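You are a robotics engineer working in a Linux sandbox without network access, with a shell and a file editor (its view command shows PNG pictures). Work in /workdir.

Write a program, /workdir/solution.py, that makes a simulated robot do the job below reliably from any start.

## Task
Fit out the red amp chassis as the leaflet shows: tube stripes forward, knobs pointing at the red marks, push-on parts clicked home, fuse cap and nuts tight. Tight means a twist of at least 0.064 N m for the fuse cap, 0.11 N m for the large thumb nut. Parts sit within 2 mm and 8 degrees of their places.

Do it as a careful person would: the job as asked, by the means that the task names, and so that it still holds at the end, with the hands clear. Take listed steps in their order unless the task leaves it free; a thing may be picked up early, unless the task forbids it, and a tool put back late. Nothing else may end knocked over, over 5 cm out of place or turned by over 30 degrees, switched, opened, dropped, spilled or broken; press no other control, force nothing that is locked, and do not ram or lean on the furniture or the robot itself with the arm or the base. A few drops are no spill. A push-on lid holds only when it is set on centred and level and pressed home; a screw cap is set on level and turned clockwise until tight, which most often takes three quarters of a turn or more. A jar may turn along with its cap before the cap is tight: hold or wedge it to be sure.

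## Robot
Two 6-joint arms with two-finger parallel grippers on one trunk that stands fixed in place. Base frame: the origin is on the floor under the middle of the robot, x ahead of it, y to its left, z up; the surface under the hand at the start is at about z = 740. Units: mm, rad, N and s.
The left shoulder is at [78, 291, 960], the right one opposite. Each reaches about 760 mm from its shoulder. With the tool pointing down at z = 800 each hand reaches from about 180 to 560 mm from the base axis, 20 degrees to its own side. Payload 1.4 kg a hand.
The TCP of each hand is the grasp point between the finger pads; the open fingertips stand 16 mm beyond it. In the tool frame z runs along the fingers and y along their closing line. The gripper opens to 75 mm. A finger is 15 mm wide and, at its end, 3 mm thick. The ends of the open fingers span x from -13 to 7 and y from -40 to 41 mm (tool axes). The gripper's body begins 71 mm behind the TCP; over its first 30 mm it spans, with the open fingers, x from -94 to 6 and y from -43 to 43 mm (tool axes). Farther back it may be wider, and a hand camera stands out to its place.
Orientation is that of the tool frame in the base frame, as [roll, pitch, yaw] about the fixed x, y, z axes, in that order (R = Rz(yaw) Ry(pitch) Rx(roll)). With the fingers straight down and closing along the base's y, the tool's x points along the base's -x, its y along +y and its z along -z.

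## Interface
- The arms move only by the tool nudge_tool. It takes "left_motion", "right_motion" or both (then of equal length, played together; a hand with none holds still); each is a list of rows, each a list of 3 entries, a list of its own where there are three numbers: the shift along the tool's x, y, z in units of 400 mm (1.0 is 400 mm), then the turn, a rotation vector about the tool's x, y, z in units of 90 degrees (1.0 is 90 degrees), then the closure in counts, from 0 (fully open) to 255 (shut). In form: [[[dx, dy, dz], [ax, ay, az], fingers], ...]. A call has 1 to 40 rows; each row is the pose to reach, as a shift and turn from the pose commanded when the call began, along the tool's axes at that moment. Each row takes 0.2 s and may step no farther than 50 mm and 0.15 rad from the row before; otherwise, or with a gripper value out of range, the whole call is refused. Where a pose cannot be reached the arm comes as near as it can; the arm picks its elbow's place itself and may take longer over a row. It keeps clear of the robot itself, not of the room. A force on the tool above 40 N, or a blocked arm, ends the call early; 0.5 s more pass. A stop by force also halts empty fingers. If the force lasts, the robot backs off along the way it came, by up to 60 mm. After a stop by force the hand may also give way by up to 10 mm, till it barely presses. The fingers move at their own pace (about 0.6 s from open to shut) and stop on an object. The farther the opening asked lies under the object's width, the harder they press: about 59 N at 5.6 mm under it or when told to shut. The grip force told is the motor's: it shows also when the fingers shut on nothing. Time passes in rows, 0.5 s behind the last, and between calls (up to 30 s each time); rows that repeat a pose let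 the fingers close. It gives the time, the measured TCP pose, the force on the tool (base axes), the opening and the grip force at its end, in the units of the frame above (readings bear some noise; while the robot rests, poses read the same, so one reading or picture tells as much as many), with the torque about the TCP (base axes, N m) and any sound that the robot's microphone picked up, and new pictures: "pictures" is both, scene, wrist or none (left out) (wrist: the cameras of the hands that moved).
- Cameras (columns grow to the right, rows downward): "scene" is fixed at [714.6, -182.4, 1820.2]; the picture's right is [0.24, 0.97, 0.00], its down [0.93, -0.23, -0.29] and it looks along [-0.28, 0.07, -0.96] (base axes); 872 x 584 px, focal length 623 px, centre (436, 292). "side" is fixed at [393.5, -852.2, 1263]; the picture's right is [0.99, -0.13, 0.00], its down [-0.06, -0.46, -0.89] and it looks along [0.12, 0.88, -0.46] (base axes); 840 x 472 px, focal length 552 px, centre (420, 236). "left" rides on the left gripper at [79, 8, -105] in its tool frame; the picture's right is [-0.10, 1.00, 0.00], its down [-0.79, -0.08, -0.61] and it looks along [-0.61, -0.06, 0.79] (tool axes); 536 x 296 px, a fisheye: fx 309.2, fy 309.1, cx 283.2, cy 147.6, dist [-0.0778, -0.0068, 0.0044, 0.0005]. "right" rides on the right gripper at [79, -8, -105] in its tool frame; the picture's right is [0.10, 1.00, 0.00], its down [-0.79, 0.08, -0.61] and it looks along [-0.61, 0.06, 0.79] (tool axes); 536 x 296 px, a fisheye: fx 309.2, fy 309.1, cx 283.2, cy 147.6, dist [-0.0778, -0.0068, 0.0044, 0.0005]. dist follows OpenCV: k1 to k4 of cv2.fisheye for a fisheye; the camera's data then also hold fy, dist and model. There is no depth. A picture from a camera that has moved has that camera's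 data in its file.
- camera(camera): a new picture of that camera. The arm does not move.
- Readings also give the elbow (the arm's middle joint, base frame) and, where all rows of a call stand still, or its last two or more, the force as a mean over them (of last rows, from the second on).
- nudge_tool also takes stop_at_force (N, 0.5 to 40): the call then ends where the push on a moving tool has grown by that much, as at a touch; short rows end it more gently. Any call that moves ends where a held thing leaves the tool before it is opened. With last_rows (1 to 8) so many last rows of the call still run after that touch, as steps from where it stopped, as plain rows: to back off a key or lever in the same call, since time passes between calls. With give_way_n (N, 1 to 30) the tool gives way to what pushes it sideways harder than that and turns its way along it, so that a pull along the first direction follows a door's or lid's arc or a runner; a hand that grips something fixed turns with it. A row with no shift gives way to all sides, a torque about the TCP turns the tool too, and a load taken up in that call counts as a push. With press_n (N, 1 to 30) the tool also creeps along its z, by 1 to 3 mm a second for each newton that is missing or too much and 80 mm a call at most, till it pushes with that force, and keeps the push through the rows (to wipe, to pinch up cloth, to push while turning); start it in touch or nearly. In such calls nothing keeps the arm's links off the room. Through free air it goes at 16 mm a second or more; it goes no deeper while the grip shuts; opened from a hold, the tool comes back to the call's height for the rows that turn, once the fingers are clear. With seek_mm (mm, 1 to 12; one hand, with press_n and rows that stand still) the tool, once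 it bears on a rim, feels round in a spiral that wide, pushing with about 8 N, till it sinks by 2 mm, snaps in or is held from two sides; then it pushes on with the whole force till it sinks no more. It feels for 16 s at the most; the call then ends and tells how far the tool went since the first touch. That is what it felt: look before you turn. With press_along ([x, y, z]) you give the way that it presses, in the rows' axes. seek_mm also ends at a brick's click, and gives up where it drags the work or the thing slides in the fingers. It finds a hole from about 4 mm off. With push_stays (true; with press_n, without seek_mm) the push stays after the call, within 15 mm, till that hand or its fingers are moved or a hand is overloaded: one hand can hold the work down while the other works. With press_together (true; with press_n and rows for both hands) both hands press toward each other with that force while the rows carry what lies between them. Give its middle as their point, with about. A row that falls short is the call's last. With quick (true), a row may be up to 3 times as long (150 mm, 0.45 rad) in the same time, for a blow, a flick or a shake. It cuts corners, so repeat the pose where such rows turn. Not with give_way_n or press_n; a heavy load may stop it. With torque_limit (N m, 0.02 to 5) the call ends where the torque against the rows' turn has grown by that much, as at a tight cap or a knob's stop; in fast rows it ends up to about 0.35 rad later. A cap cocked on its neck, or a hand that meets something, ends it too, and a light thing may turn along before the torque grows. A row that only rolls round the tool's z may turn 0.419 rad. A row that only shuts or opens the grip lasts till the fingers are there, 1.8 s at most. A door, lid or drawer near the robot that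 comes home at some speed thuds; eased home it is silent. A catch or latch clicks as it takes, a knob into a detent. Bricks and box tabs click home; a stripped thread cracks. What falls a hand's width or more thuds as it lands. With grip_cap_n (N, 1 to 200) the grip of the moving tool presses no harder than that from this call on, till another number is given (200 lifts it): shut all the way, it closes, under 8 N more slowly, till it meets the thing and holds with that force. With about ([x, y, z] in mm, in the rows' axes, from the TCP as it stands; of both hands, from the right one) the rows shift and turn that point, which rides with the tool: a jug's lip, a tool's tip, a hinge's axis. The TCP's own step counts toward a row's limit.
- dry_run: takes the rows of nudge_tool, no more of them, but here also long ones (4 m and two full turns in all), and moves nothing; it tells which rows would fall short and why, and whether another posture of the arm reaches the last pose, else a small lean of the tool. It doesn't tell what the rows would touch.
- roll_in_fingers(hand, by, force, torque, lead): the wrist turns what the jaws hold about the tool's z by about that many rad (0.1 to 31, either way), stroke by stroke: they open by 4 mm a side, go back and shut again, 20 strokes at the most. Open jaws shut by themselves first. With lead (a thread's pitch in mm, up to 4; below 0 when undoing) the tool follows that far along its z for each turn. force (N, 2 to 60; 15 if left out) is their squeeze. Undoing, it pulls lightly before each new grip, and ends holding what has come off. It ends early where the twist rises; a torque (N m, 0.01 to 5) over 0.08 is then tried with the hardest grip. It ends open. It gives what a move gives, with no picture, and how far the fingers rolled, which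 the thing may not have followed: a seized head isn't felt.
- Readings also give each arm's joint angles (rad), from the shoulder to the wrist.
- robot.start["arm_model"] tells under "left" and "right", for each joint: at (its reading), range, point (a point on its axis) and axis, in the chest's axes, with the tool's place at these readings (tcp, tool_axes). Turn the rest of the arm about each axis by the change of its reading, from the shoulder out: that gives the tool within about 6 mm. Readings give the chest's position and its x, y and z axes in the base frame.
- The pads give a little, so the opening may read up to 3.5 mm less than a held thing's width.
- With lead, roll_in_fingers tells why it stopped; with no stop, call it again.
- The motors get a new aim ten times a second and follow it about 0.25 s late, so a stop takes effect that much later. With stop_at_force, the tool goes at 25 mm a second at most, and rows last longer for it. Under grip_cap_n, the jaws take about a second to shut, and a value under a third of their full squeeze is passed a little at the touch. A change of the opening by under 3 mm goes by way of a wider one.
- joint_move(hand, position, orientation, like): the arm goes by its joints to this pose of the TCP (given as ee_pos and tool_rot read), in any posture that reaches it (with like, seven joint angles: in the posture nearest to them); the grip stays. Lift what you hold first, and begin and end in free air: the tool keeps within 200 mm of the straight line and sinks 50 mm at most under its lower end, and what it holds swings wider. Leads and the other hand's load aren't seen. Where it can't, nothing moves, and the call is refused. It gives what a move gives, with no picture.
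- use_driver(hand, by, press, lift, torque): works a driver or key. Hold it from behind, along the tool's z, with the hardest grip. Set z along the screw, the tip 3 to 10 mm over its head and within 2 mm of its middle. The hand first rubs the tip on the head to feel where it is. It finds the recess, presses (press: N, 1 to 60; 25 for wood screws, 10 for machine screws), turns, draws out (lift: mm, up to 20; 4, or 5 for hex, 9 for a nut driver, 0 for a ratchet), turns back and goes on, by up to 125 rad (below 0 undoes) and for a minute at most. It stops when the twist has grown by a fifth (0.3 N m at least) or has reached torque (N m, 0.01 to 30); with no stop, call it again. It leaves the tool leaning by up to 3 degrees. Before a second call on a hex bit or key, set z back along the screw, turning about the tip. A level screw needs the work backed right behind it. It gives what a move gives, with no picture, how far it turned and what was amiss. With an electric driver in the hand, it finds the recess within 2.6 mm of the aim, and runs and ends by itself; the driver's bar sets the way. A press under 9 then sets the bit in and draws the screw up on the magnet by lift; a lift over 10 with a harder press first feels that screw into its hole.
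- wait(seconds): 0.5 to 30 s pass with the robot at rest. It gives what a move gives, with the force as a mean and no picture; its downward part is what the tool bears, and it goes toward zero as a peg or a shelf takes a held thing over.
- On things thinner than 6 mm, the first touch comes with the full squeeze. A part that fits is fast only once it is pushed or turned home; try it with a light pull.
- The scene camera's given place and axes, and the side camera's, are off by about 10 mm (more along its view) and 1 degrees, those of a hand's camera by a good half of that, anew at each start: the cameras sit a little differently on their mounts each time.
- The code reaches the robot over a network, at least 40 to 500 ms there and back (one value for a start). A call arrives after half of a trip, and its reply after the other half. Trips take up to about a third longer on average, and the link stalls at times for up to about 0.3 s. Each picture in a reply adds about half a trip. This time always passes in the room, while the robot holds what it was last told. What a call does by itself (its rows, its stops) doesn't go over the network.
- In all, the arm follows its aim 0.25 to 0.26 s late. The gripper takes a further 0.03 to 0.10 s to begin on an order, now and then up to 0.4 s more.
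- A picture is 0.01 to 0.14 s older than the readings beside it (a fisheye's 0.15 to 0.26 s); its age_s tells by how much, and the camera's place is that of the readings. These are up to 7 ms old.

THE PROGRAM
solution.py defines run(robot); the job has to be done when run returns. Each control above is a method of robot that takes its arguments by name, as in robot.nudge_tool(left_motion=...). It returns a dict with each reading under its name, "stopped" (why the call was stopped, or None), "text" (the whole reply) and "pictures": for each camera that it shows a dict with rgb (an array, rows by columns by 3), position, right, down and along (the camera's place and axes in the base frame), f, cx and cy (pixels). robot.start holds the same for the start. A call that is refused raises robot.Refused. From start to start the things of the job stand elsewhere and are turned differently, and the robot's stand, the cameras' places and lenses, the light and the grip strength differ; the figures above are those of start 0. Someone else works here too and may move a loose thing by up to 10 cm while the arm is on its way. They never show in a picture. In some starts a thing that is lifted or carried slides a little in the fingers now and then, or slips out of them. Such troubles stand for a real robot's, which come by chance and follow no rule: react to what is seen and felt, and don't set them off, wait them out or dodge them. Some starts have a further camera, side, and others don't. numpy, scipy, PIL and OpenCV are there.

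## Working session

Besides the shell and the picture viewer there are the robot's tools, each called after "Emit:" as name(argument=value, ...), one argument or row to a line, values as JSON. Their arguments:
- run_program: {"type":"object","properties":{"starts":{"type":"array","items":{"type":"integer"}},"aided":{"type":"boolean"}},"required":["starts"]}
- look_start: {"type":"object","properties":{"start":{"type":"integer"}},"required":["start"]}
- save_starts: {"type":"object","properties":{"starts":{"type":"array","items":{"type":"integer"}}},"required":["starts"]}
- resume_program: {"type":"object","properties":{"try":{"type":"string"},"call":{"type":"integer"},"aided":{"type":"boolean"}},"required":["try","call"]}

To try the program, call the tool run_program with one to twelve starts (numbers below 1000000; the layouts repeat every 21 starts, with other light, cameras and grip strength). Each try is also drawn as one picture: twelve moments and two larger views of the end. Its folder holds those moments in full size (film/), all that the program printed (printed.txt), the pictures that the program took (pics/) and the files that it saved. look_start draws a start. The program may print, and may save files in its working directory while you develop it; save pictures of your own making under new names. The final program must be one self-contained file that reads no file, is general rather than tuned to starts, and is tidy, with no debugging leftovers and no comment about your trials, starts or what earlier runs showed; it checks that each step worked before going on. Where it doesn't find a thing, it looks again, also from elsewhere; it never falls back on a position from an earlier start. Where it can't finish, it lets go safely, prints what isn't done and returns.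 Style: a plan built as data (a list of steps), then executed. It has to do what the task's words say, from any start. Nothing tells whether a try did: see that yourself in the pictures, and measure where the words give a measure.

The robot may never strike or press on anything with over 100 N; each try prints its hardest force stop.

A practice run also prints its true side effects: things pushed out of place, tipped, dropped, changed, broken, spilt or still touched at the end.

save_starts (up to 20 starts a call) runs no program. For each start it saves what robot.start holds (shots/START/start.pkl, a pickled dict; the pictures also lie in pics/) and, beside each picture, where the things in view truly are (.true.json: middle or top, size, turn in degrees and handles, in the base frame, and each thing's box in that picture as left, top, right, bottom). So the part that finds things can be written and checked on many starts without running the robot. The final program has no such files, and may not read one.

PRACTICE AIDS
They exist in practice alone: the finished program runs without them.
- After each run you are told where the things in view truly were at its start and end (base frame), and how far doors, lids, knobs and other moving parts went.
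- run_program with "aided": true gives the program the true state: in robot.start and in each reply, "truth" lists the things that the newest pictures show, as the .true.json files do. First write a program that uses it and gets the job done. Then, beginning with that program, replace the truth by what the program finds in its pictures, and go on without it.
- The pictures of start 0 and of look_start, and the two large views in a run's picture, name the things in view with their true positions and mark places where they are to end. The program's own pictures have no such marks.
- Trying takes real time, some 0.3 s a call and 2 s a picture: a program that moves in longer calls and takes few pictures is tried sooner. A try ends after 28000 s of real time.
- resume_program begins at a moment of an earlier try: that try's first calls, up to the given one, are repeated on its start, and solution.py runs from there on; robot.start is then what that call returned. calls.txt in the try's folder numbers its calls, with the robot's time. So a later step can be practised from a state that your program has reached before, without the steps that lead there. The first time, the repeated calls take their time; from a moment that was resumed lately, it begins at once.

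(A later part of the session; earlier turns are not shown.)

```bash
cd /workdir && cat src/p6_planning.py
```

```text
# ---------------------------------------------------------------- grasps, regrasps and paths

SPINS = np.arange(24) * 15 * DEG
ROLLED = (np.arange(24)[:, None] + np.arange(24)) % 24
NEVER = 1e3
REGRASP_COST, TOO_HARD = 6, 50
FINGER_ROOM, TIGHT_ROOM = 11, 6


def on_pad(points):
    """How far inside a finger's face points of the tool's frame lie."""
    return np.array([cv2.pointPolygonTest(PAD, (float(x), float(z)), True) for x, _, z in points])


def squared(kind, held):
    """How a part lies in the hand once the pads have turned its axis into their plane and pushed it to the middle."""
    axis = held[:3, Z]
    pivot = held[:3, 3] + axis * np.clip(((0, 0, 8) - held[:3, 3]) @ axis, 0, kind.height)
    if abs(axis[Y]) > .75:
        return shift(y=-carry(held, [kind.middle])[0, Y]) @ held
    swing = np.cross(axis, unit(axis * (1, 0, 1)))
    return shift(y=-pivot[Y]) @ about(shift(*pivot), twist(np.r_[unit(swing) * np.arcsin(length(swing)), 0, 0, 0])) @ held


class Grasps:
    """The ways to hold a kind of part: poses[spin, hold] is the tool in the part's frame."""

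    def __init__(self, kind):
        holds, costs, widths, pitches = [], [], [], []
        for band, width, spins in kind.grips:
            levels = np.arange(0, kind.height + .1, 1.)
            in_band = (levels >= band[0]) & (levels <= band[1])
            wider = (np.interp(levels, kind.levels, kind.radii) > width / 2 + .4) & ~in_band
            heights = {max(band[1] - 12, np.mean(band)), min(band[0] + 12, np.mean(band))}
            steepest = 180 if 180 in kind.tilts else 130
            for pitch, height, depth, aside in grid(np.arange(-steepest, steepest + 1, 10) * DEG, sorted(heights), kind.depths, kind.asides):
                corner = 4 * np.sin(2 * pitch) * (depth > 9 and kind.height < 22)
                hold = pointing((aside, 0, height), 0, pitch) @ shift(1.5 + max(8 - depth, 0) / 4 - corner, 0, -depth)
                axis = carry(inverse(hold), np.outer(levels, (0, 0, 1)) + (aside, 0, 0))
                inside = on_pad(axis)
                touch = (inside[in_band] > 1.5).sum()
                wanted = min(band[1] - band[0], 22)
                if touch < min(6, wanted) or (inside[wider] > -2.5).any() or axis[:, Z].min() < kind.radius - 64:
                    continue
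                cost = 2 * max(1 - touch / wanted, 0) + (max(depth - 4, 0) / 8) ** 2 + abs(aside) / 50
                holds.append(hold), widths.append(width), pitches.append(pitch)
                costs.append([cost if spins is None or round(spin / DEG) in spins else NEVER for spin in SPINS])
        self.poses = turn(Z, SPINS)[:, None] @ np.array(holds)
        self.cost, self.widths, self.pitches = np.transpose(costs), np.array(widths), np.array(pitches)


@dataclass(eq=False)
class Goal:
    """Where a part is to go, from how high it must be lowered, and whether it is to be screwed on there."""
    pose: np.ndarray
    lift: float = 25
    screwed: bool = False

    def rate(self, costs, poses):
        """From the costs of the hand's poses at each spin, those of arriving with them."""
        pitch = np.arccos(np.clip(-poses[..., Z, Z], -1, 1)) / DEG
        strokes = np.cumprod([np.roll(costs, k, 0) < costs.min(0) + 4 for k in range(1, 13)], 0).sum(0)
        turning = np.where(strokes > 2, 30 / np.maximum(strokes, 1), NEVER) * self.screwed
        return costs + turning + 1.5 * (pitch / 45) ** 2 + (np.maximum(pitch - 42, 0) / 6) ** 2


@dataclass(eq=False)
class Move:
    """A grasp and where it takes the part: to its goal, or to a rest at which to take a new grip."""
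    cost: float
    arm: Arm
    grasp: np.ndarray
    width: float
    target: np.ndarray
    final: bool
    room: float = FINGER_ROOM


class Planner:
    def __init__(self, world, arms):
        self.world, self.arms = world, arms
        self.grasps = {}

    def grasps_of(self, kind):
        if kind not in self.grasps:
            self.grasps[kind] = Grasps(kind)
        return self.grasps[kind]

    def pose_costs(self, arm, poses, width, part, lift=25, room=FINGER_ROOM):
        """How awkward each tool pose is, for the joints and for the room round the hand. Lying parts may be nudged."""
        world, balls = self.world, hand_balls(width, width + room)
        slack = np.minimum(arm.leeway(arm.solve(poses)), arm.leeway(arm.solve(shift(z=lift) @ poses)))
        costs = np.where((slack > .015) & (poses[:, Z, Z] < -.25), 3 * np.maximum(1 - slack / .2, 0) ** 2 + 6 * np.maximum(1 - slack / .08, 0), NEVER)
        lying = [other for other in world.parts if other is not part and not upright(other.pose)]
        for solids, wanted, hardness in [(Solids([world.floor]), 2.5, 12), (world.solids([world.floor, part, *lying]), 7, 12)] + \
                [(Solids([other]), 4, 1.5) for other in lying]:
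            left = np.flatnonzero(costs < NEVER)
            gap = solids.clearance(poses[left], balls, wanted)
            costs[left] += np.where(gap > -7, 5 * (1 - np.maximum(gap, 0) / wanted) ** 2 - hardness * np.minimum(gap, 0), NEVER)
        return costs

    def rest_costs(self, arm, part, rest, lift=25, spins=slice(None)):
        """The cost of every grasp of a part at a pose."""
        grasps = self.grasps_of(part.shape)
        costs = np.full(grasps.cost.shape, NEVER)
        for width in set(grasps.widths):
            chosen = np.zeros(costs.shape, bool)
            chosen[spins] = grasps.widths == width
            costs[chosen] = self.pose_costs(arm, rest @ grasps.poses[chosen], width, part, lift)
        return costs

    def free_spot(self, arms, part):
        """An open, level place within easy reach of these arms."""
        if part.shape is GUARD:
            return put_down(GUARD, shift(*GUARD.holders[0][0]))
        places = grid(np.arange(-190, 120, 15), np.arange(-465, 466, 15), [BOARD + 6])
        edge = np.abs((np.abs(places[:, :2] - (-50, 0)) - (160, 360)).max(1))
        solids = self.world.solids([self.world.floor, part])
        room = np.minimum(solids.distance(places), solids.distance(places + (0, 0, 60)))
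        strain = np.max([np.abs(length(places[:, :2] - arm.root()[:2, 3]) - 350) for arm in arms], 0)
        need = part.shape.height / 2 + 20
        merit = np.minimum(room, 90) - strain / 5 - 3 * np.maximum(need - edge, 0) - (NEVER if part.shape is FUSE else 25) * ~on_board(places)
        place = places[merit.argmax()]
        return shift(*place[:2], floor_under(place))

    def rests(self, arms, part):
        """The poses in which a part may be put down, each with its extra cost."""
        kind, spot = part.shape, self.free_spot(arms, part)
        tilts = kind.tilts if 180 in kind.tilts else kind.tilts[:2]
        return [(put_down(kind, spot @ turn(Z, angle) @ turn(Y, tilt * DEG) @ shift(*-kind.middle)), min(tilt, 2))
                for tilt in tilts for angle in (SPINS[::2] if tilt % 180 else [0])]

    def choices(self, arms, part, goal, regrasps):
        """Where the part may be taken next: the poses, what the rest of the way costs, and per arm the cost of each grasp there."""
        grasps, turns = self.grasps_of(part.shape), ROLLED[:1] if part.shape.keyed else ROLLED
        tables = np.array([goal.rate(self.rest_costs(arm, part, goal.pose, goal.lift), grasps.poses)[turns] for arm in arms])
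        targets, onward = goal.pose @ turn(Z, SPINS[:len(turns)]), np.zeros(len(turns))
        if regrasps:
            rests = self.rests(arms, part)
            targets = np.concatenate([targets] + [put_down(part.shape, rest @ turn(Z, SPINS)) for rest, _ in rests])
            tables = np.concatenate([tables] + [[self.rest_costs(arm, part, rest, spins=slice(None, None, 1 if abs(rest[Z, Z]) > .99 else 12))[ROLLED]
                                                 for arm in arms] for rest, _ in rests], 1)
            extras = np.repeat([REGRASP_COST + extra for _, extra in rests], len(SPINS))
            onward = np.r_[onward, np.full(len(extras), NEVER)]
            for _ in range(regrasps):
                holding = (tables + onward[:, None, None]).min(1, keepdims=True) + grasps.cost
                onward[len(turns):] = extras + (tables[:, len(turns):] + holding).min((0, 2, 3))
        return targets, onward, tables, len(turns)

    def effort(self, part):
        """How hard it is to take a part and to stand it up."""
        costs = min((self.rest_costs(arm, part, part.pose) + self.grasps_of(part.shape).cost).min() for arm in self.arms)
        return min(costs, 20) + 3 * (not upright(part.pose)) + 10 * part.shape.least / part.score

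    def plan_pick(self, part, goal):
        """The grasp that begins the cheapest way to the goal."""
        grasps, moves = self.grasps_of(part.shape), []
        here = {arm: self.rest_costs(arm, part, part.pose) + grasps.cost + part.shunned(grasps.poses) for arm in self.arms}
        able = [arm for arm in self.arms if here[arm].min() < TOO_HARD]
        for arms, regrasps in [([arm], regrasps) for regrasps in (0, 3) for arm in able] + [(self.arms, 3)] * bool(able):
            if regrasps and min(move.cost for move in moves) < min(here[arm].min() for arm in arms) + REGRASP_COST * len(arms) ** 2 + 4:
                continue
            targets, onward, tables, finals = self.choices(arms, part, goal, regrasps)
            costs = tables + onward[:, None, None] + np.array([here[arm] for arm in arms])[:, None]
            arm, way, spin, hold = np.unravel_index(costs.argmin(), costs.shape)
            moves.append(Move(costs.min(), arms[arm], grasps.poses[spin, hold], grasps.widths[hold], targets[way], way < finals))
        best = min(moves, key=lambda move: move.cost, default=None)
        easiest = min(costs.min() for costs in here.values())
        if easiest > REGRASP_COST and part.shape is not GUARD:
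            fetch = self.plan_fetch(min(self.arms, key=lambda arm: length(arm.root()[:3, 3] - part.middle)), part)
            fetch.cost += REGRASP_COST
            best = fetch if fetch.cost < min(easiest, TOO_HARD) else best
        if not best or best.cost >= NEVER:
            raise Blocked(f"no way to take the {part.shape.name}")
        return best

    def rough_grasps(self, arm, part, settings):
        """The grasps, widths and costs for rows of yaw, pitch, roll (in degrees), height on the part and depth."""
        kind, (yaw, pitch, roll, height, depth) = part.shape, settings.T
        axes = inverse(part.pose) @ pointing(part.pose[:3, 3], yaw * DEG, pitch * DEG) @ turn(X, roll * DEG)
        grasps, skew = shift(z=height) @ axes @ shift(z=-depth), np.abs(np.arcsin(np.clip(axes[:, Z, Y], -1, 1)))
        costs, widths = np.full(len(grasps), NEVER), np.zeros(len(grasps))
        usable = ((skew < 32 * DEG) | (kind.height < 30)) & (arm.leeway(arm.solve(part.pose @ grasps)) > .015)
        x, y, z = np.moveaxis(np.float32(carry(inverse(grasps[usable]), kind.hull)), -1, 0)
        between = np.abs(y) * ((x < 7) & (z < 17) & (x > -8 + .7 * (z - 16)))
        widths[usable] = 2 * np.ceil(between.max(1))
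        bulge = widths[usable] - 2 * (between * ((np.abs(x + 1) < 8) & (np.abs(z - depth[usable, None]) < 8))).max(1)
        costs[usable] = np.minimum(bulge, 8) + NEVER * (z.min(1) < -60)
        costs += 6 * np.sin(2 * skew) ** 2 + ((depth - 5) / 3.5) ** 2 + np.abs(height - kind.height / 2) / 15 + part.shunned(grasps)
        for width in set(widths[costs < NEVER]):
            chosen = (widths == width) & (costs < NEVER)
            costs[chosen] += self.pose_costs(arm, part.pose @ grasps[chosen], width, part, 15, TIGHT_ROOM)
        return grasps, widths, costs

    def plan_fetch(self, arm, part):
        """A rough grasp, perhaps askew and with little room, to get a part out of a corner."""
        kind, rng = part.shape, np.random.default_rng(0)
        bands = np.array([band for band, _, _ in kind.grips])
        low, high = (19, kind.height - 12) if kind.height > 50 else (bands.min() + 2, bands.max() - 2)
        limits = np.array([(-360, -55, -60, low, 5), (360, 60, 60, high, 13)])
        settings = rng.uniform(*limits, (12000, 5))
        for scatter in (1, .7, .4, 0):
            grasps, widths, costs = self.rough_grasps(arm, part, settings)
            order = np.argsort(costs)[:25]
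            nearby = settings[order] + scatter * rng.normal(size=(40, 25, 5)) * (9, 5, 5, kind.height / 15, 1.5)
            settings = np.vstack([settings[order], np.clip(nearby.reshape(-1, 5), *limits)])
        return Move(costs.min(), arm, grasps[order[0]], widths[order[0]], None, False, TIGHT_ROOM)

    def plan_carry(self, arm, goal, straight=True):
        """Where best to take the held part; unless straight, not yet to its goal."""
        part, grasp, rng = arm.part, inverse(arm.held), np.random.default_rng(0)
        swings = turn(Z, rng.uniform(-np.pi, np.pi, 900) * (part.shape is not GUARD))
        if part.shape.extent < 35:
            swings = swings @ twist(rng.normal(size=(900, 6)) * (.6, .6, 0, 0, 0, 0))
        attitude = framed(arm.taken[:3, :3], (0, 0, 0)) @ shift(*-part.shape.middle)
        targets = put_down(part.shape, self.free_spot([arm], part) @ swings @ attitude)
        costs = self.pose_costs(arm, targets @ grasp, arm.width, part, room=TIGHT_ROOM) + TOO_HARD - 15 * targets[:, Z, Z]
        best = Move(costs.min(), arm, grasp, arm.width, targets[costs.argmin()], False)
        for arms, regrasps in ([arm], 0), ([arm], 3), (self.arms, 3):
            if best.cost > REGRASP_COST * len(arms) ** 2 + 3:
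                targets, onward, _, finals = self.choices(arms, part, goal, regrasps)
                poses = targets @ grasp
                costs = goal.rate(self.pose_costs(arm, poses[:finals], arm.width, part, goal.lift), poses[:finals]) + NEVER * (not straight)
                costs = np.r_[costs, self.pose_costs(arm, poses[finals:], arm.width, part, room=TIGHT_ROOM) + onward[finals:]]
                if costs.min() < best.cost:
                    best = Move(costs.min(), arm, grasp, arm.width, targets[costs.argmin()], costs.argmin() < finals)
        if best.cost >= NEVER:
            raise Blocked(f"nowhere to put the {part.shape.name}")
        return best

    def stroke(self, arm, target):
        """Between which angles the held part can be turned at its target."""
        angles = np.arange(-40, 41) * 5 * DEG
        costs = self.pose_costs(arm, target @ turn(Z, angles) @ inverse(arm.held), arm.width, arm.part, 8)
        free = costs < costs[37:41].min() + 4
        first, last = angles[40 + np.cumprod(free[41:]).sum()], angles[40 - max(np.cumprod(free[39::-1]).sum(), 4)]
        first = min(first, max(last + 170 * DEG, 0))
        return first, max(last, first - 170 * DEG)

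    def margin(self, arm, path, wanted):
        """The least share of the wanted clearance that a path has to spare; near its ends less is wanted."""
        poses = arm.pose_at(path)
        gaps = self.world.solids([arm.part]).clearance(poses, arm.balls(), wanted + 1)
        way = np.r_[0, np.cumsum(length(np.diff(poses[:, :3, 3], axis=0)))]
        needed = np.minimum(wanted, np.minimum(gaps[0] + way / 8, gaps[-1] + (way[-1] - way) / 8) - 1)
        return ((gaps - needed) / np.maximum(needed, 5)).min()

    def route(self, arm, goal):
        """A clear path of joint angles from where the arm is."""
        def raised(q, height):
            pose = arm.pose_at(q)
            lifts = shift(z=np.linspace(0, max(height - pose[Z, 3], 0), 4)[1:])
            lowest = np.minimum(np.maximum(LOWEST + .08, [-9, -9, STRAIGHT_ELBOW + .3, -9, -9, -9]), q)
            return list(np.clip(arm.solve(lifts @ pose), lowest, np.maximum(HIGHEST - .08, q)))

        def dense(corners):
            return np.vstack([np.linspace(a, b, int(np.abs((b - a) * (45, 45, 35, 25, 20, 12)).sum()) + 2)
                              for a, b in zip(corners, corners[1:])])

        options = [[arm.aim, goal]]
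        options += [[arm.aim, *raised(arm.aim, height), *raised(goal, height)[::-1], goal]
                    for height in (830, 880, 930, 980, 1030, 1080)]
        options += [[arm.aim, *raised(arm.aim, height), np.array([arm.aim[0], .1, 1.5, 1.2, 0, arm.aim[5]]),
                     np.array([goal[0], .1, 1.5, 1.2, 0, goal[5]]), *raised(goal, height)[::-1], goal] for height in (0, 900, 1000)]
        best = -np.inf, None
        for corners in options:
            path = dense(corners)
            best = max(best, (self.margin(arm, path, 20), path), key=lambda entry: entry[0])
            if best[0] >= 0:
                break
        if best[0] < -.6:
            raise Blocked("no clear way for the arm")
        return best[1]

    def standoff(self, arm, pose, opening):
        """The best pose from which to come to a grasp in a straight line, or to which to leave it."""
        ways = unit(np.array([(0, 0, up) - (1 - up) * pose[:3, Z] for up in (.5, 1, 0)] + [-pose[:3, Z] * (1, 1, .3)]))
        distances = np.arange(10, 101, 10)
        poses = shift(*(ways[:, None] * distances[:, None]).reshape(-1, 3).T) @ pose
        gaps = self.world.solids().clearance(poses, hand_balls(opening, opening), 16).reshape(len(ways), -1)
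        strain = 100 * np.maximum(.03 - arm.leeway(arm.solve(poses)), 0).reshape(gaps.shape)
        merit = np.minimum.accumulate(np.minimum(gaps, 6) - strain, 1) + gaps / 2 - distances / 40 - NEVER * (distances < 40)
        return poses[merit.argmax()]

    def widest(self, arm, part, width):
        """How far the fingers may open to let go of a part."""
        openings = np.minimum(width + np.array([7, 9, 11, 13, 16, 19, 22]), OPEN)
        poses = shift(z=np.array([0, 10, 20])) @ arm.pose()
        gaps = [self.world.solids([part, self.world.floor]).clearance(poses, hand_balls(opening, opening), 12).min() for opening in openings]
        return openings[np.minimum((openings - width) / 2 - 1.5, np.array(gaps) + max(3 - gaps[0], 0)).argmax()]
```

```bash
cd /workdir && cat src/p4_world.py
```

```text
# ---------------------------------------------------------------- the world and its free room

PAD = np.array([(6, 16), (-7, 16), (-38, -28), (-75, -47), (-94, -53), (-94, -71), (6, -71)], np.float32)
CAMERA = {hand: framed([[-.0975 * side, -.787, -.6092], [.9952, -.0771 * side, -.0597 * side], [0, -.6121, .7908]],
                       (79.2, 7.74 * side, -105.2)) for hand, side in SIDE.items()}


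def finger_thickness(z):
    return np.interp(z, (-49.4, -11, 16), (23.5, 7.7, 2.9))


def hand_balls(inner, outer):
    """Balls (x, y, z, radius) round a hand whose fingers move between two openings; the radii hold a margin."""
    rim = []
    for start, end in zip(PAD, np.roll(PAD, -1, 0)):
        step = 6 if min(start[1], end[1]) > -30 else 13
        rim += list(np.linspace(start, end, int(length(end - start) / step) + 1, endpoint=False))
    rim += [(6, 10), (6, 4), (6, -8), (-5, 0), (-15, -15), (-10, -32), (-25, -45), (-50, -55)]
    balls = [(x, side * y, z, .6 + (16 - z) / 30) for x, z in rim for side in (1, -1)
             for y in (inner / 2, outer / 2 + finger_thickness(z))]
    balls += [(x, y, -86, 20) for x in np.linspace(-80, -8, 4) for y in np.linspace(-30, 30, 3)]
    balls += [(x, 0, -114, 12) for x in (10, 30, 50)]
    return np.array(balls + [(83, 0, -108, 25), (-44, 0, -120, 36), (-44, 0, -175, 60)])


def part_balls(kind, held):
    """Balls that fill a part held at a pose in the tool's frame."""
    balls = []
    for x, y, z, half_x, half_y, radius, half_z in kind.solids:
        size = min(half_x + radius, half_y + radius, max(half_z, 4))
        spans = [max(half - size, 0) for half in (half_x + radius, half_y + radius, half_z)]
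        steps = [np.linspace(-span, span, int(np.ceil(span / max(size, 6))) + 1) for span in spans]
        balls += [(*centre, size) for centre in carry(held, grid(*steps) + (x, y, z))]
    return np.array(balls)


class Solids:
    """The solids of some bodies, to measure distances to."""

    def __init__(self, bodies):
        tables = [np.reshape(body.shape.solids, (-1, 7)) for body in bodies]
        self.frames = np.concatenate([shift(*-table[:, :3].T) @ inverse(body.pose)
                                      for body, table in zip(bodies, tables)]).astype(np.float32)
        self.sizes = np.concatenate(tables)[:, 3:].astype(np.float32)

    def gaps(self, points, which):
        """The distances of points (n x 3, or such a set for each) from some of the solids."""
        frames, (half_x, half_y, radius, half_z) = self.frames[which], self.sizes[which].T[..., None]
        x, y, z = np.moveaxis(np.abs(frames[:, :3, :3] @ np.swapaxes(np.float32(points), -1, -2) + frames[:, :3, 3:]), 1, 0)
        x, y, z = x - half_x, y - half_y, z - half_z
        flat = np.sqrt(np.maximum(x, 0) ** 2 + np.maximum(y, 0) ** 2) + np.minimum(np.maximum(x, y), 0) - radius
        return np.sqrt(np.maximum(flat, 0) ** 2 + np.maximum(z, 0) ** 2) + np.minimum(np.maximum(flat, z), 0)

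    def distance(self, points):
        return self.gaps(points, slice(None)).min(0)

    def block(self, points, eye):
        """Which points have a solid between them and the eye."""
        starts = carry(self.frames, points + 3 * unit(eye - points))
        ways = carry(self.frames, [eye]) - starts + 1e-6
        halves = np.c_[self.sizes[:, :2] + self.sizes[:, 2:3], self.sizes[:, 3]][:, None] - .7
        enter = np.maximum(((-starts - np.sign(ways) * halves) / ways).max(-1), 0)
        leave = np.minimum(((-starts + np.sign(ways) * halves) / ways).min(-1), 1)
        solid, point = np.nonzero(enter < leave)
        start, way = starts[solid, point, :2], ways[solid, point, :2]
        nearest = np.clip(-(start * way).sum(-1) / (way * way).sum(-1), enter[solid, point], leave[solid, point])
        radius = self.sizes[solid, 2]
        blocked = np.zeros(len(points), bool)
        blocked[point[(radius == 0) | (length(start + nearest[:, None] * way) < radius - .7)]] = True
        return blocked

    def clearance(self, poses, balls, enough=25):
        """For each pose, the least gap between the balls and the solids, up to enough."""
        least = np.full(len(poses), enough, np.float32)
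        cells = np.unique(np.floor(balls[:, :3] / 45), axis=0, return_inverse=True)[1].ravel()
        groups = sorted((np.float32(balls[cells == cell]) for cell in range(cells.max() + 1)), key=len)
        for batch in np.array_split(np.arange(len(poses)), len(poses) // 600 + 1):
            for group in groups:
                batch = batch[least[batch] > -10]
                if not len(batch):
                    break
                middle, frames = group[:, :3].mean(0), np.float32(poses[batch])
                extent = (length(group[:, :3] - middle) + group[:, 3]).max()
                centres = carry(frames, [middle])[:, 0]
                hub = centres.mean(0)
                about_here = np.flatnonzero(self.gaps([hub], slice(None))[:, 0] < length(centres - hub).max() + extent + enough)
                solid, pose = np.nonzero(self.gaps(centres, about_here) < extent + least[batch])
                gaps = self.gaps(np.float32(carry(frames, group[:, :3]))[pose], about_here[solid]) - group[:, 3]
                np.minimum.at(least, batch[pose], gaps.min(1))
        return least


@dataclass(eq=False)
class Part(Body):
    score: float = 0
    fitted: object = None                           # the step of the plan that it fulfils
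    latched: bool = False
    missed: list = field(default_factory=list)      # the poses of the tool at which a grasp failed
    odds: np.ndarray = None                         # for each variant of its pose, as logarithms; the first is the best

    def __post_init__(self):
        self.odds = np.zeros(len(self.shape.variants))
        self.odds[0] = 3 * (self.shape.hole and self.pose[Z, Z] > .99)

    @property
    def chances(self):
        chances = np.exp(self.odds - self.odds.max())
        return chances / chances.sum()

    def within(self, degrees):
        """The chance that its stripe or its closed end is this near to where it is thought to be."""
        return self.chances[self.shape.variants[:, X, X] > np.cos(degrees * DEG)].sum()

    @property
    def known(self):
        return self.within(22) > .85

    def weigh(self, evidence):
        """Add to the odds and take on the best variant."""
        self.odds = self.odds + evidence
        best = sum(gaussian_filter(self.chances, width, mode="wrap") for width in (.8, 12)).argmax()
        self.pose, self.odds = self.pose @ self.shape.variants[best], np.roll(self.odds, -best)

    def doubt(self, degrees):
        """Allow for its having rolled a little."""
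        chances = gaussian_filter(self.chances, degrees / 3, mode="wrap") if self.shape.stripe else self.chances
        self.odds = np.log(chances + .01 / len(chances))

    def succeed(self, former):
        """Take over what was known of the same part, unless it has moved."""
        poses = self.pose @ self.shape.variants
        nearest = poses[(poses[:, :3, :3] * former.pose[:3, :3]).sum((1, 2)).argmax()]
        if length(self.middle - former.middle) < 12 and nearest[:3, Z] @ former.pose[:3, Z] > .9:
            self.pose, self.odds, self.missed = nearest, former.odds, former.missed

    @property
    def middle(self):
        return carry(self.pose, [self.shape.middle])[0]

    def shunned(self, grasps):
        """An extra cost for grasps like those that failed."""
        poses = self.pose @ grasps
        return sum(8 * np.exp(-length((poses - pose)[..., :3, :] @ (30, 30, 30, 1)) / 15) for pose in self.missed)


class World:
    """What is known of the bench."""

    def __init__(self):
        self.base = np.eye(4)
        self.board = Body(board_shape(), np.eye(4), spread(1e-3, 1e-2))
        self.chassis = Body(chassis_shape(), np.eye(4), spread((1e-3, 1e-3, 5), (30, 30, 1e-2)))
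        trunk = [box(-80, 166, -432, 432, 800, 863)] + [post(*place[:2], 62, 860, 1200) for place in SHOULDER.values()]
        self.trunk = Body(Fixture(np.zeros((0, 13)), trunk), np.eye(4), np.eye(6))
        floor = [box(-210, 110, -360, 360, TABLE - 20, BOARD), box(TABLE_EDGE, 500, -800, 800, TABLE - 40, TABLE)]
        self.floor = Body(Fixture(np.zeros((0, 13)), floor), np.eye(4), np.eye(6))
        self.easel = Body(easel_shape(), shift(150), spread((1e-3, 1e-3, 2), (8, 8, 1e-2)))
        self.others = [Body(self.easel.shape, shift(150, y), None) for y in (-130, 130)]
        self.parts = []

    def solids(self, but=()):
        bodies = [self.floor, self.board, self.chassis, self.trunk, *self.others, *self.parts]
        return Solids([body for body in bodies if body not in but])

    def loosen(self, points):
        """Take the clicked-in part that is nearest to some points to have come loose."""
        latched = [part for part in self.parts if part.latched]
        if latched:
            part = min(latched, key=lambda part: Solids([part]).distance(points).min())
            part.latched, part.fitted = False, None

    def hidden(self, points, eye, body):
        """Which points of a body have something else between them and the eye."""
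        unseen = [self.trunk, *self.others] + [body] * isinstance(body, Part)
        return self.solids(but=unseen).block(points, eye)


def on_board(points):
    return (np.abs(points[..., X] + 50) < 160) & (np.abs(points[..., Y]) < 360)


def floor_under(points):
    return np.where(on_board(points), BOARD, TABLE)


def upright(pose):
    return pose[..., Z, Z] > np.cos(4 * DEG)


def in_holder(kind, poses):
    places, reach, _ = kind.holders
    return upright(poses) & (length(poses[..., None, :2, 3] - places).min(-1) < reach)


def put_down(kind, poses):
    """The poses, raised or lowered till the part touches the board, the table or its holder."""
    hull = carry(poses, kind.hull)
    return shift(z=(floor_under(hull) - hull[..., Z]).max(-1) + kind.holders[2] * in_holder(kind, poses)) @ poses


def tilt_of(pose):
    return np.arccos(np.clip(pose[..., Z, Z], -1, 1))


def levelled(kind, pose):
    """A round part that lies nearly as it would on a flat floor, and has one under it, is taken to lie just so."""
    off = kind.tilts[:2][-1] * DEG - tilt_of(pose)
    if kind.block or abs(off) > 7 * DEG:
        return pose
    swing = twist(np.r_[off * unit(np.cross((0, 0, 1), pose[:3, Z])), 0, 0, 0])
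    flat = put_down(kind, about(shift(*carry(pose, [kind.middle])[0]), swing) @ pose)
    belly = carry(flat, kind.hull[length(kind.hull[:, :2]) > .8 * kind.radius])
    return flat if np.ptp(floor_under(belly)) == 0 else pose
```

```bash
cd /workdir && cat src/p8_looking.py
```

```text
# ---------------------------------------------------------------- looking

# Views for the left arm, mirrored for the right: the place looked at, its distance, the hand's yaw and pitch.
CHASSIS_VIEWS = [((-50, 90, DECK), 320, 0, 10), ((-50, 60, DECK), 290, -70, 15), ((-50, 60, DECK), 270, -30, 30),
                 ((-40, 200, DECK), 300, 40, 10)]
VIEWS = grid((140, 170, 205, 245, 285, 330), np.arange(-150, 151, 15), np.arange(-30, 51, 10), (.12, .28))
PARK = np.array([1.3, -.1, 1.8, 1.3, 0, 0])
DRIFT = spread((0, 0, .02), (.06, .06, 0))
OVER_ALL_PARTS = BOARD + RECTIFIER.height + 15


def sight(cameras, points):
    """How well each hand camera's pose shows each point, beside the open fingers."""
    x, y, z = np.moveaxis(np.float32(carry(inverse(cameras), points)), -1, 0)
    across, down = np.abs(x) / np.maximum(z, 1), y / np.maximum(z, 1)
    behind_fingers = (across < .6) & (down > np.where(across > .15, -.14, .2))
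    return ((across < 1) & (np.abs(down) < .44) & ~behind_fingers) * np.minimum(270 ** 2 / (x * x + y * y + z * z), 1)


class Lookout:
    """Moves the cameras and keeps the world up to date."""

    def __init__(self, robot, kinds):
        self.robot, self.world, self.kinds = robot, World(), kinds
        self.arms = [Arm(robot, hand, self.world) for hand in SIDE]
        self.planner = Planner(self.world, self.arms)
        self.rng = np.random.default_rng(0)
        self.busy = None

    def go(self, arm, target, opening=None):
        """Take an arm to a pose or to joint angles by a clear way, after parking the other one. The fingers narrow first, or widen last."""
        if self.busy not in (None, arm):
            self.park()
        self.busy, arm.local = arm, np.eye(4)
        q = arm.solve(target) if target.ndim == 2 else target
        if arm.leeway(q) < -.01:
            raise Blocked("out of reach")
        if opening and opening < arm.opening - 1:
            arm.open_to(opening)
        path = self.planner.route(arm, q)
        arm.bias = np.zeros(6)
        arm.follow(path, 30 if arm.part else 40)
        if opening and opening > arm.opening + 1.5:
            arm.open_to(opening)

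    def park(self):
        if self.busy:
            self.go(self.busy, PARK * (self.busy.side, 1, 1, 1, 1, 1))
            self.busy = None

    def overview(self, first=False):
        """A picture of the scene camera, fitted to the board and the chassis."""
        world, picture = self.world, Picture(self.robot.camera(camera="scene")["pictures"]["scene"])
        if first:
            world.chassis.pose = shift(490)
            slide_roughly([picture], world.chassis, 220, 8, 8)
            board = Body(world.board.shape, world.chassis.pose, None)
            slide_roughly([picture], board, 120, 6, 5)
            self.scene_pose = inverse(board.pose) @ picture.told
            world.chassis.pose = inverse(board.pose) @ world.chassis.pose
        picture.assume(self.scene_pose, spread(1.5, 15))
        counts = adjust(picture, [world.chassis, world.board], (8, 6, 4, 3, 2, 2), world.hidden)
        if first and any(good < .3 * count for count, good in counts):
            raise Trouble("the chassis and its board are not clear in the picture")
        self.scene_pose = picture.pose
        return picture

    def begin(self):
        """Park both arms, find the bench and the easel, learn each arm's errors, and find the parts."""
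        world = self.world
        for arm in self.arms:
            arm.synchronise()
            arm.follow(np.linspace(arm.aim, PARK * (arm.side, 1, 1, 1, 1, 1), 30))
        pictures = [self.overview(first=True)]
        yaw = turn(Z, heading(pictures[0].pose @ inverse(pictures[0].told)))
        world.base = world.trunk.pose = shift(*(pictures[0].pose - yaw @ pictures[0].told)[:2, 3]) @ yaw
        for arm in self.arms:
            pictures += self.calibrate(arm)
            if arm is self.arms[0]:
                world.easel.pose = shift(230)
                slide_roughly([pictures[0], pictures[1], pictures[-1]], world.easel, 170, 26, 7)
                world.others = [world.easel]
            self.explore(arm, bench_tiles(), pictures)
        self.sort_out(pictures, bench_tiles())

    def calibrate(self, arm):
        """Pictures of the chassis from several sides, from which the arm learns its errors."""
        pictures = []
        for count, (place, distance, yaw, pitch) in enumerate(2 * CHASSIS_VIEWS):
            if count >= len(CHASSIS_VIEWS) and len(arm.sightings) >= 3:
                break
            poses = self.viewpoints(arm, np.multiply(place, (1, arm.side, 1)))
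            misfit = np.abs((VIEWS - (distance, yaw * arm.side + 20 * (count > 3), pitch, .12)) / (40, 25, 15, .1)).sum(1)
            self.go_to_best(arm, poses, np.where(self.usable(arm, poses, 25 if len(arm.sightings) > 2 else 60), -misfit, -NEVER))
            if arm.mount_found or arm.find_mount():
                pictures.append(self.look(arm))
        if len(arm.sightings) < 3:
            raise Lost(f"the {arm.hand} camera does not make out the chassis")
        return pictures

    def viewpoints(self, arm, place):
        """For each of VIEWS, the tool pose from which the camera sees a place, just clear of the fingers."""
        distance, yaw, pitch, lower = VIEWS.T
        spots = carry(arm.mount, distance[:, None] * unit(np.c_[0 * lower, -lower, 1 + 0 * lower]))
        return pointing(np.transpose(place), yaw * DEG, pitch * DEG) @ shift(*-spots.T)

    def usable(self, arm, poses, room=18):
        """Which poses are within reach and have room for the open hand."""
        usable = arm.leeway(arm.solve(arm.local @ poses)) > .04
        usable[usable] = self.world.solids().clearance(poses[usable], hand_balls(OPEN, OPEN), room + 1) > room
        return usable

    def go_to_best(self, arm, poses, merit):
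        """Go to the best of some poses to which there is a way, and open the hand."""
        merit = merit - np.abs(arm.solve(poses) - arm.aim).max(1) / 4
        for best in np.argsort(-merit)[:6]:
            try:
                if merit[best] > -NEVER / 2:
                    return self.go(arm, poses[best], OPEN)
            except Blocked:
                continue
        raise Blocked("no place to look from")

    def explore(self, arm, tiles, pictures, most=9):
        """Add pictures till they show the open squares of the bench on this arm's side from several sides."""
        cells = tiles + np.outer(floor_under(tiles) + 10, (0, 0, 1))
        solids = self.world.solids([self.world.floor, *(part for part in self.world.parts if not part.fitted)])
        cells = cells[(solids.distance(cells) > 0) & (cells[:, Y] * arm.side > -TILE)]
        if not len(cells):
            return
        poses = self.viewpoints(arm, self.rng.choice(cells, len(VIEWS)))
        fingers = carry(poses, hand_balls(OPEN, OPEN)[::6, :3])
        poses = self.rng.permutation(poses[self.usable(arm, poses, 25) & (fingers[..., Z].min(1) > OVER_ALL_PARTS)])[:300]

        def shown(cameras):
            quality = sight(cameras, cells)
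            for row, camera in zip(quality, cameras):
                row[row > 0] *= ~solids.block(cells[row > 0], camera[:3, 3])
            return quality, unit(np.float32(cameras[:, None, :3, 3] - cells))

        offers, directions = shown(poses @ arm.mount)
        fresh = [picture for picture in pictures if picture.fisheye]
        for count in range(most):
            for picture in fresh:
                [quality], [direction] = shown(picture.pose[None])
                offers *= 1 - quality * (.6 + .35 * np.exp(10 * ((directions * direction).sum(-1) - 1)))
            gains = offers.sum(1)
            if count and gains.max(initial=0) < min(4, .12 * len(cells)) or not len(gains):
                return
            self.go_to_best(arm, poses, gains * 4 / gains.max())
            fresh = [self.look(arm)]
            pictures += fresh

    def missing(self):
        kinds = [*self.kinds, DISH]
        for part in self.world.parts:
            kinds.remove(part.shape)
        return kinds

    def sort_out(self, pictures, tiles, leaning=False):
        """Find anew the loose parts on some squares of the bench, and any that are missing."""
        world = self.world
        former = [part for part in world.parts if not part.fitted and length(tiles[:, :2] - part.middle[:2]).min() < TILE * .7]
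        world.parts = [part for part in world.parts if part not in former]
        found = find_parts([Scan(picture, world, world.parts) for picture in pictures], self.missing(), tiles, former, leaning)
        self.take_in(found, former)

    def take_in(self, found, former):
        for part in found:
            for other in former:
                if other.shape is part.shape:
                    part.succeed(other)
        self.world.parts += found

    def search(self, centre=None):
        """Look over the bench again, all of it or round a place."""
        tiles, pictures = bench_tiles(centre, 125), []
        if self.busy:
            self.rise(self.busy, OVER_ALL_PARTS - self.busy.pose()[Z, 3])
        for arm in sorted(self.arms, key=lambda arm: arm is not self.busy):
            self.explore(arm, tiles, pictures)
        self.park()
        self.sort_out([*pictures, self.overview()], tiles, True)

    def rise(self, arm, height):
        """Take the hand straight up, as far as it can."""
        path = arm.line(arm.pose(), shift(z=max(height, 0)) @ arm.pose())
        reached = np.cumprod(arm.leeway(path) > min(0, arm.leeway(path[0])) - .005).sum()
        if height > 0 and reached > 1:
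            arm.follow(path[:reached], 12)

    def look(self, arm):
        """A picture from the hand's camera, whose pose is fitted to the board and the chassis."""
        world, picture = self.world, arm.picture()
        chassis, learning = world.chassis, len(arm.sightings) < 3
        if arm.part:
            arm.part.pose = picture.pose @ inverse(arm.mount) @ arm.held
        known = chassis.pose, chassis.cov + DRIFT

        def register(search):
            chassis.pose, chassis.cov = known
            picture.assume(picture.guess, picture.guess_cov)
            if search == "chassis":
                chassis.cov = spread((1e-3, 1e-3, 2), (5, 5, 1e-2))
                slide_roughly([picture], chassis, 110, 20, 3)
            elif search:
                aim_roughly(picture, [chassis, world.board], *search)
            counts = adjust(picture, [chassis, world.board], (8, 6, 4, 3, 2, 2)[not search:], world.hidden)
            count, good = np.sum(counts, 0)
            return good - .35 * count, counts, (picture.pose, picture.cov, chassis.pose, chassis.cov)

        tries = [register((9, 6) if learning else None)]
        (count, good), (others, more) = tries[0][1]
        if good + more < .5 * (count + others) and not learning:
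            tries.append(register((1.5, 1.5)))
            if count > 80 and max(counts[0][1] for _, counts, _ in tries) < .35 * count:
                tries.append(register("chassis"))
                tries = tries[:2 + (tries[2][1][0][1] > max(.55 * tries[2][1][0][0], 60))]
        merit, _, result = max(tries, key=lambda entry: entry[0])
        if merit > (30 if learning else 2):
            picture.pose, picture.cov, chassis.pose, chassis.cov = result
            arm.learn(picture)
        else:
            picture.assume(picture.guess, picture.guess_cov)
            chassis.pose, chassis.cov = known
        arm.anchor(picture)
        return picture

    def look_closely(self, arm, part, earlier):
        """A near picture of a part, from another side than the earlier ones and, if possible, facing its marks."""
        poses = self.viewpoints(arm, part.middle)
        eyes = (poses @ arm.mount)[:, :3, 3]
        views = unit(eyes - part.middle)
        merit = -VIEWS[:, 0] / 70 - np.maximum(part.shape.extent / 2 / VIEWS[:, 0] + VIEWS[:, 3] - .46, 0) * 15
        merit += self.rng.normal(size=len(merit)) / 10 - ((np.arcsin(views[:, Z]) / DEG - 47) / 22) ** 2
        if earlier:
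            cosines = views @ unit(np.array([picture.pose[:3, 3] for picture in earlier]) - part.middle).T
            merit += 3 * np.minimum(np.arccos(np.minimum(cosines.max(1), 1)), 1.05)
        if len(part.odds) > 1 and part.within(7) < .9:
            merit += 4 * mark_places(part, eyes)[1] @ part.chances
        best = np.flatnonzero(self.usable(arm, poses))
        best = best[np.argsort(-merit[best])][:150]
        solids, hull = self.world.solids([part]), carry(part.pose, part.shape.hull[::len(part.shape.hull) // 30 + 1])
        hull[:, Z] = np.maximum(hull[:, Z], floor_under(hull) + 2)
        self.go_to_best(arm, poses[best], merit[best] - [6 * solids.block(hull, eye).mean() for eye in eyes[best]])
        return self.look(arm)

    def inspect(self, part, pictures=(), strictness=1):
        """Measure a loose part from near by. Gives it as it was found, or nothing if it is not there."""
        world, kind, pictures, centre = self.world, part.shape, list(pictures), part.middle
        arm = min(self.arms, key=lambda arm: length(arm.root()[:3, 3] - centre) - 60 * (arm is self.busy))
        near = [other for other in world.parts if length(other.middle - centre) < 45 and not other.fitted and other.shape is not DISH]
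        for count in (2, 3):
            while len(pictures) < count:
                pictures.append(self.look_closely(arm, part, pictures))
            rest = [other for other in world.parts if other not in near]
            found = find_parts([Scan(picture, world, rest, centre) for picture in pictures], [other.shape for other in near],
                               bench_tiles(centre, 32), near, count > 2)
            same = min((other for other in found if other.shape is kind), key=lambda other: length(other.middle - centre), default=None)
            if same and same.score > 1.6 * kind.least and length(same.middle - centre) < 15:
                break
        world.parts = rest
        self.take_in([other for other in found if other.score > other.shape.least * strictness], near)
        if same not in world.parts:
            return None
        same.pose = levelled(kind, same.pose)
        refine(same, pictures, world, resting_spread(same, 3, 2, .8))
        for _ in range(2):
            if not same.known:
                pictures.append(self.look_closely(arm, same, pictures))
                refine(same, pictures[-1:], world, same.cov)
        return same

    def find(self, kind, favourite=None, pictures=()):
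        """A loose part of this kind, freshly measured: the favourite, or else the one that is easiest to take."""
        place = favourite and favourite.middle
        for attempt in range(6):
            parts = [part for part in self.world.parts if part.shape is kind and not part.fitted]
            if parts and (attempt or favourite in (None, *parts)):
                part = favourite if favourite in parts else min(parts, key=self.planner.effort)
                place, part = part.middle, self.inspect(part, pictures if part is favourite else (), .9 ** attempt)
                if part:
                    return part
            self.search(None if attempt in (2, 4) else place)
        raise Lost(f"cannot find a {kind.name}")
```

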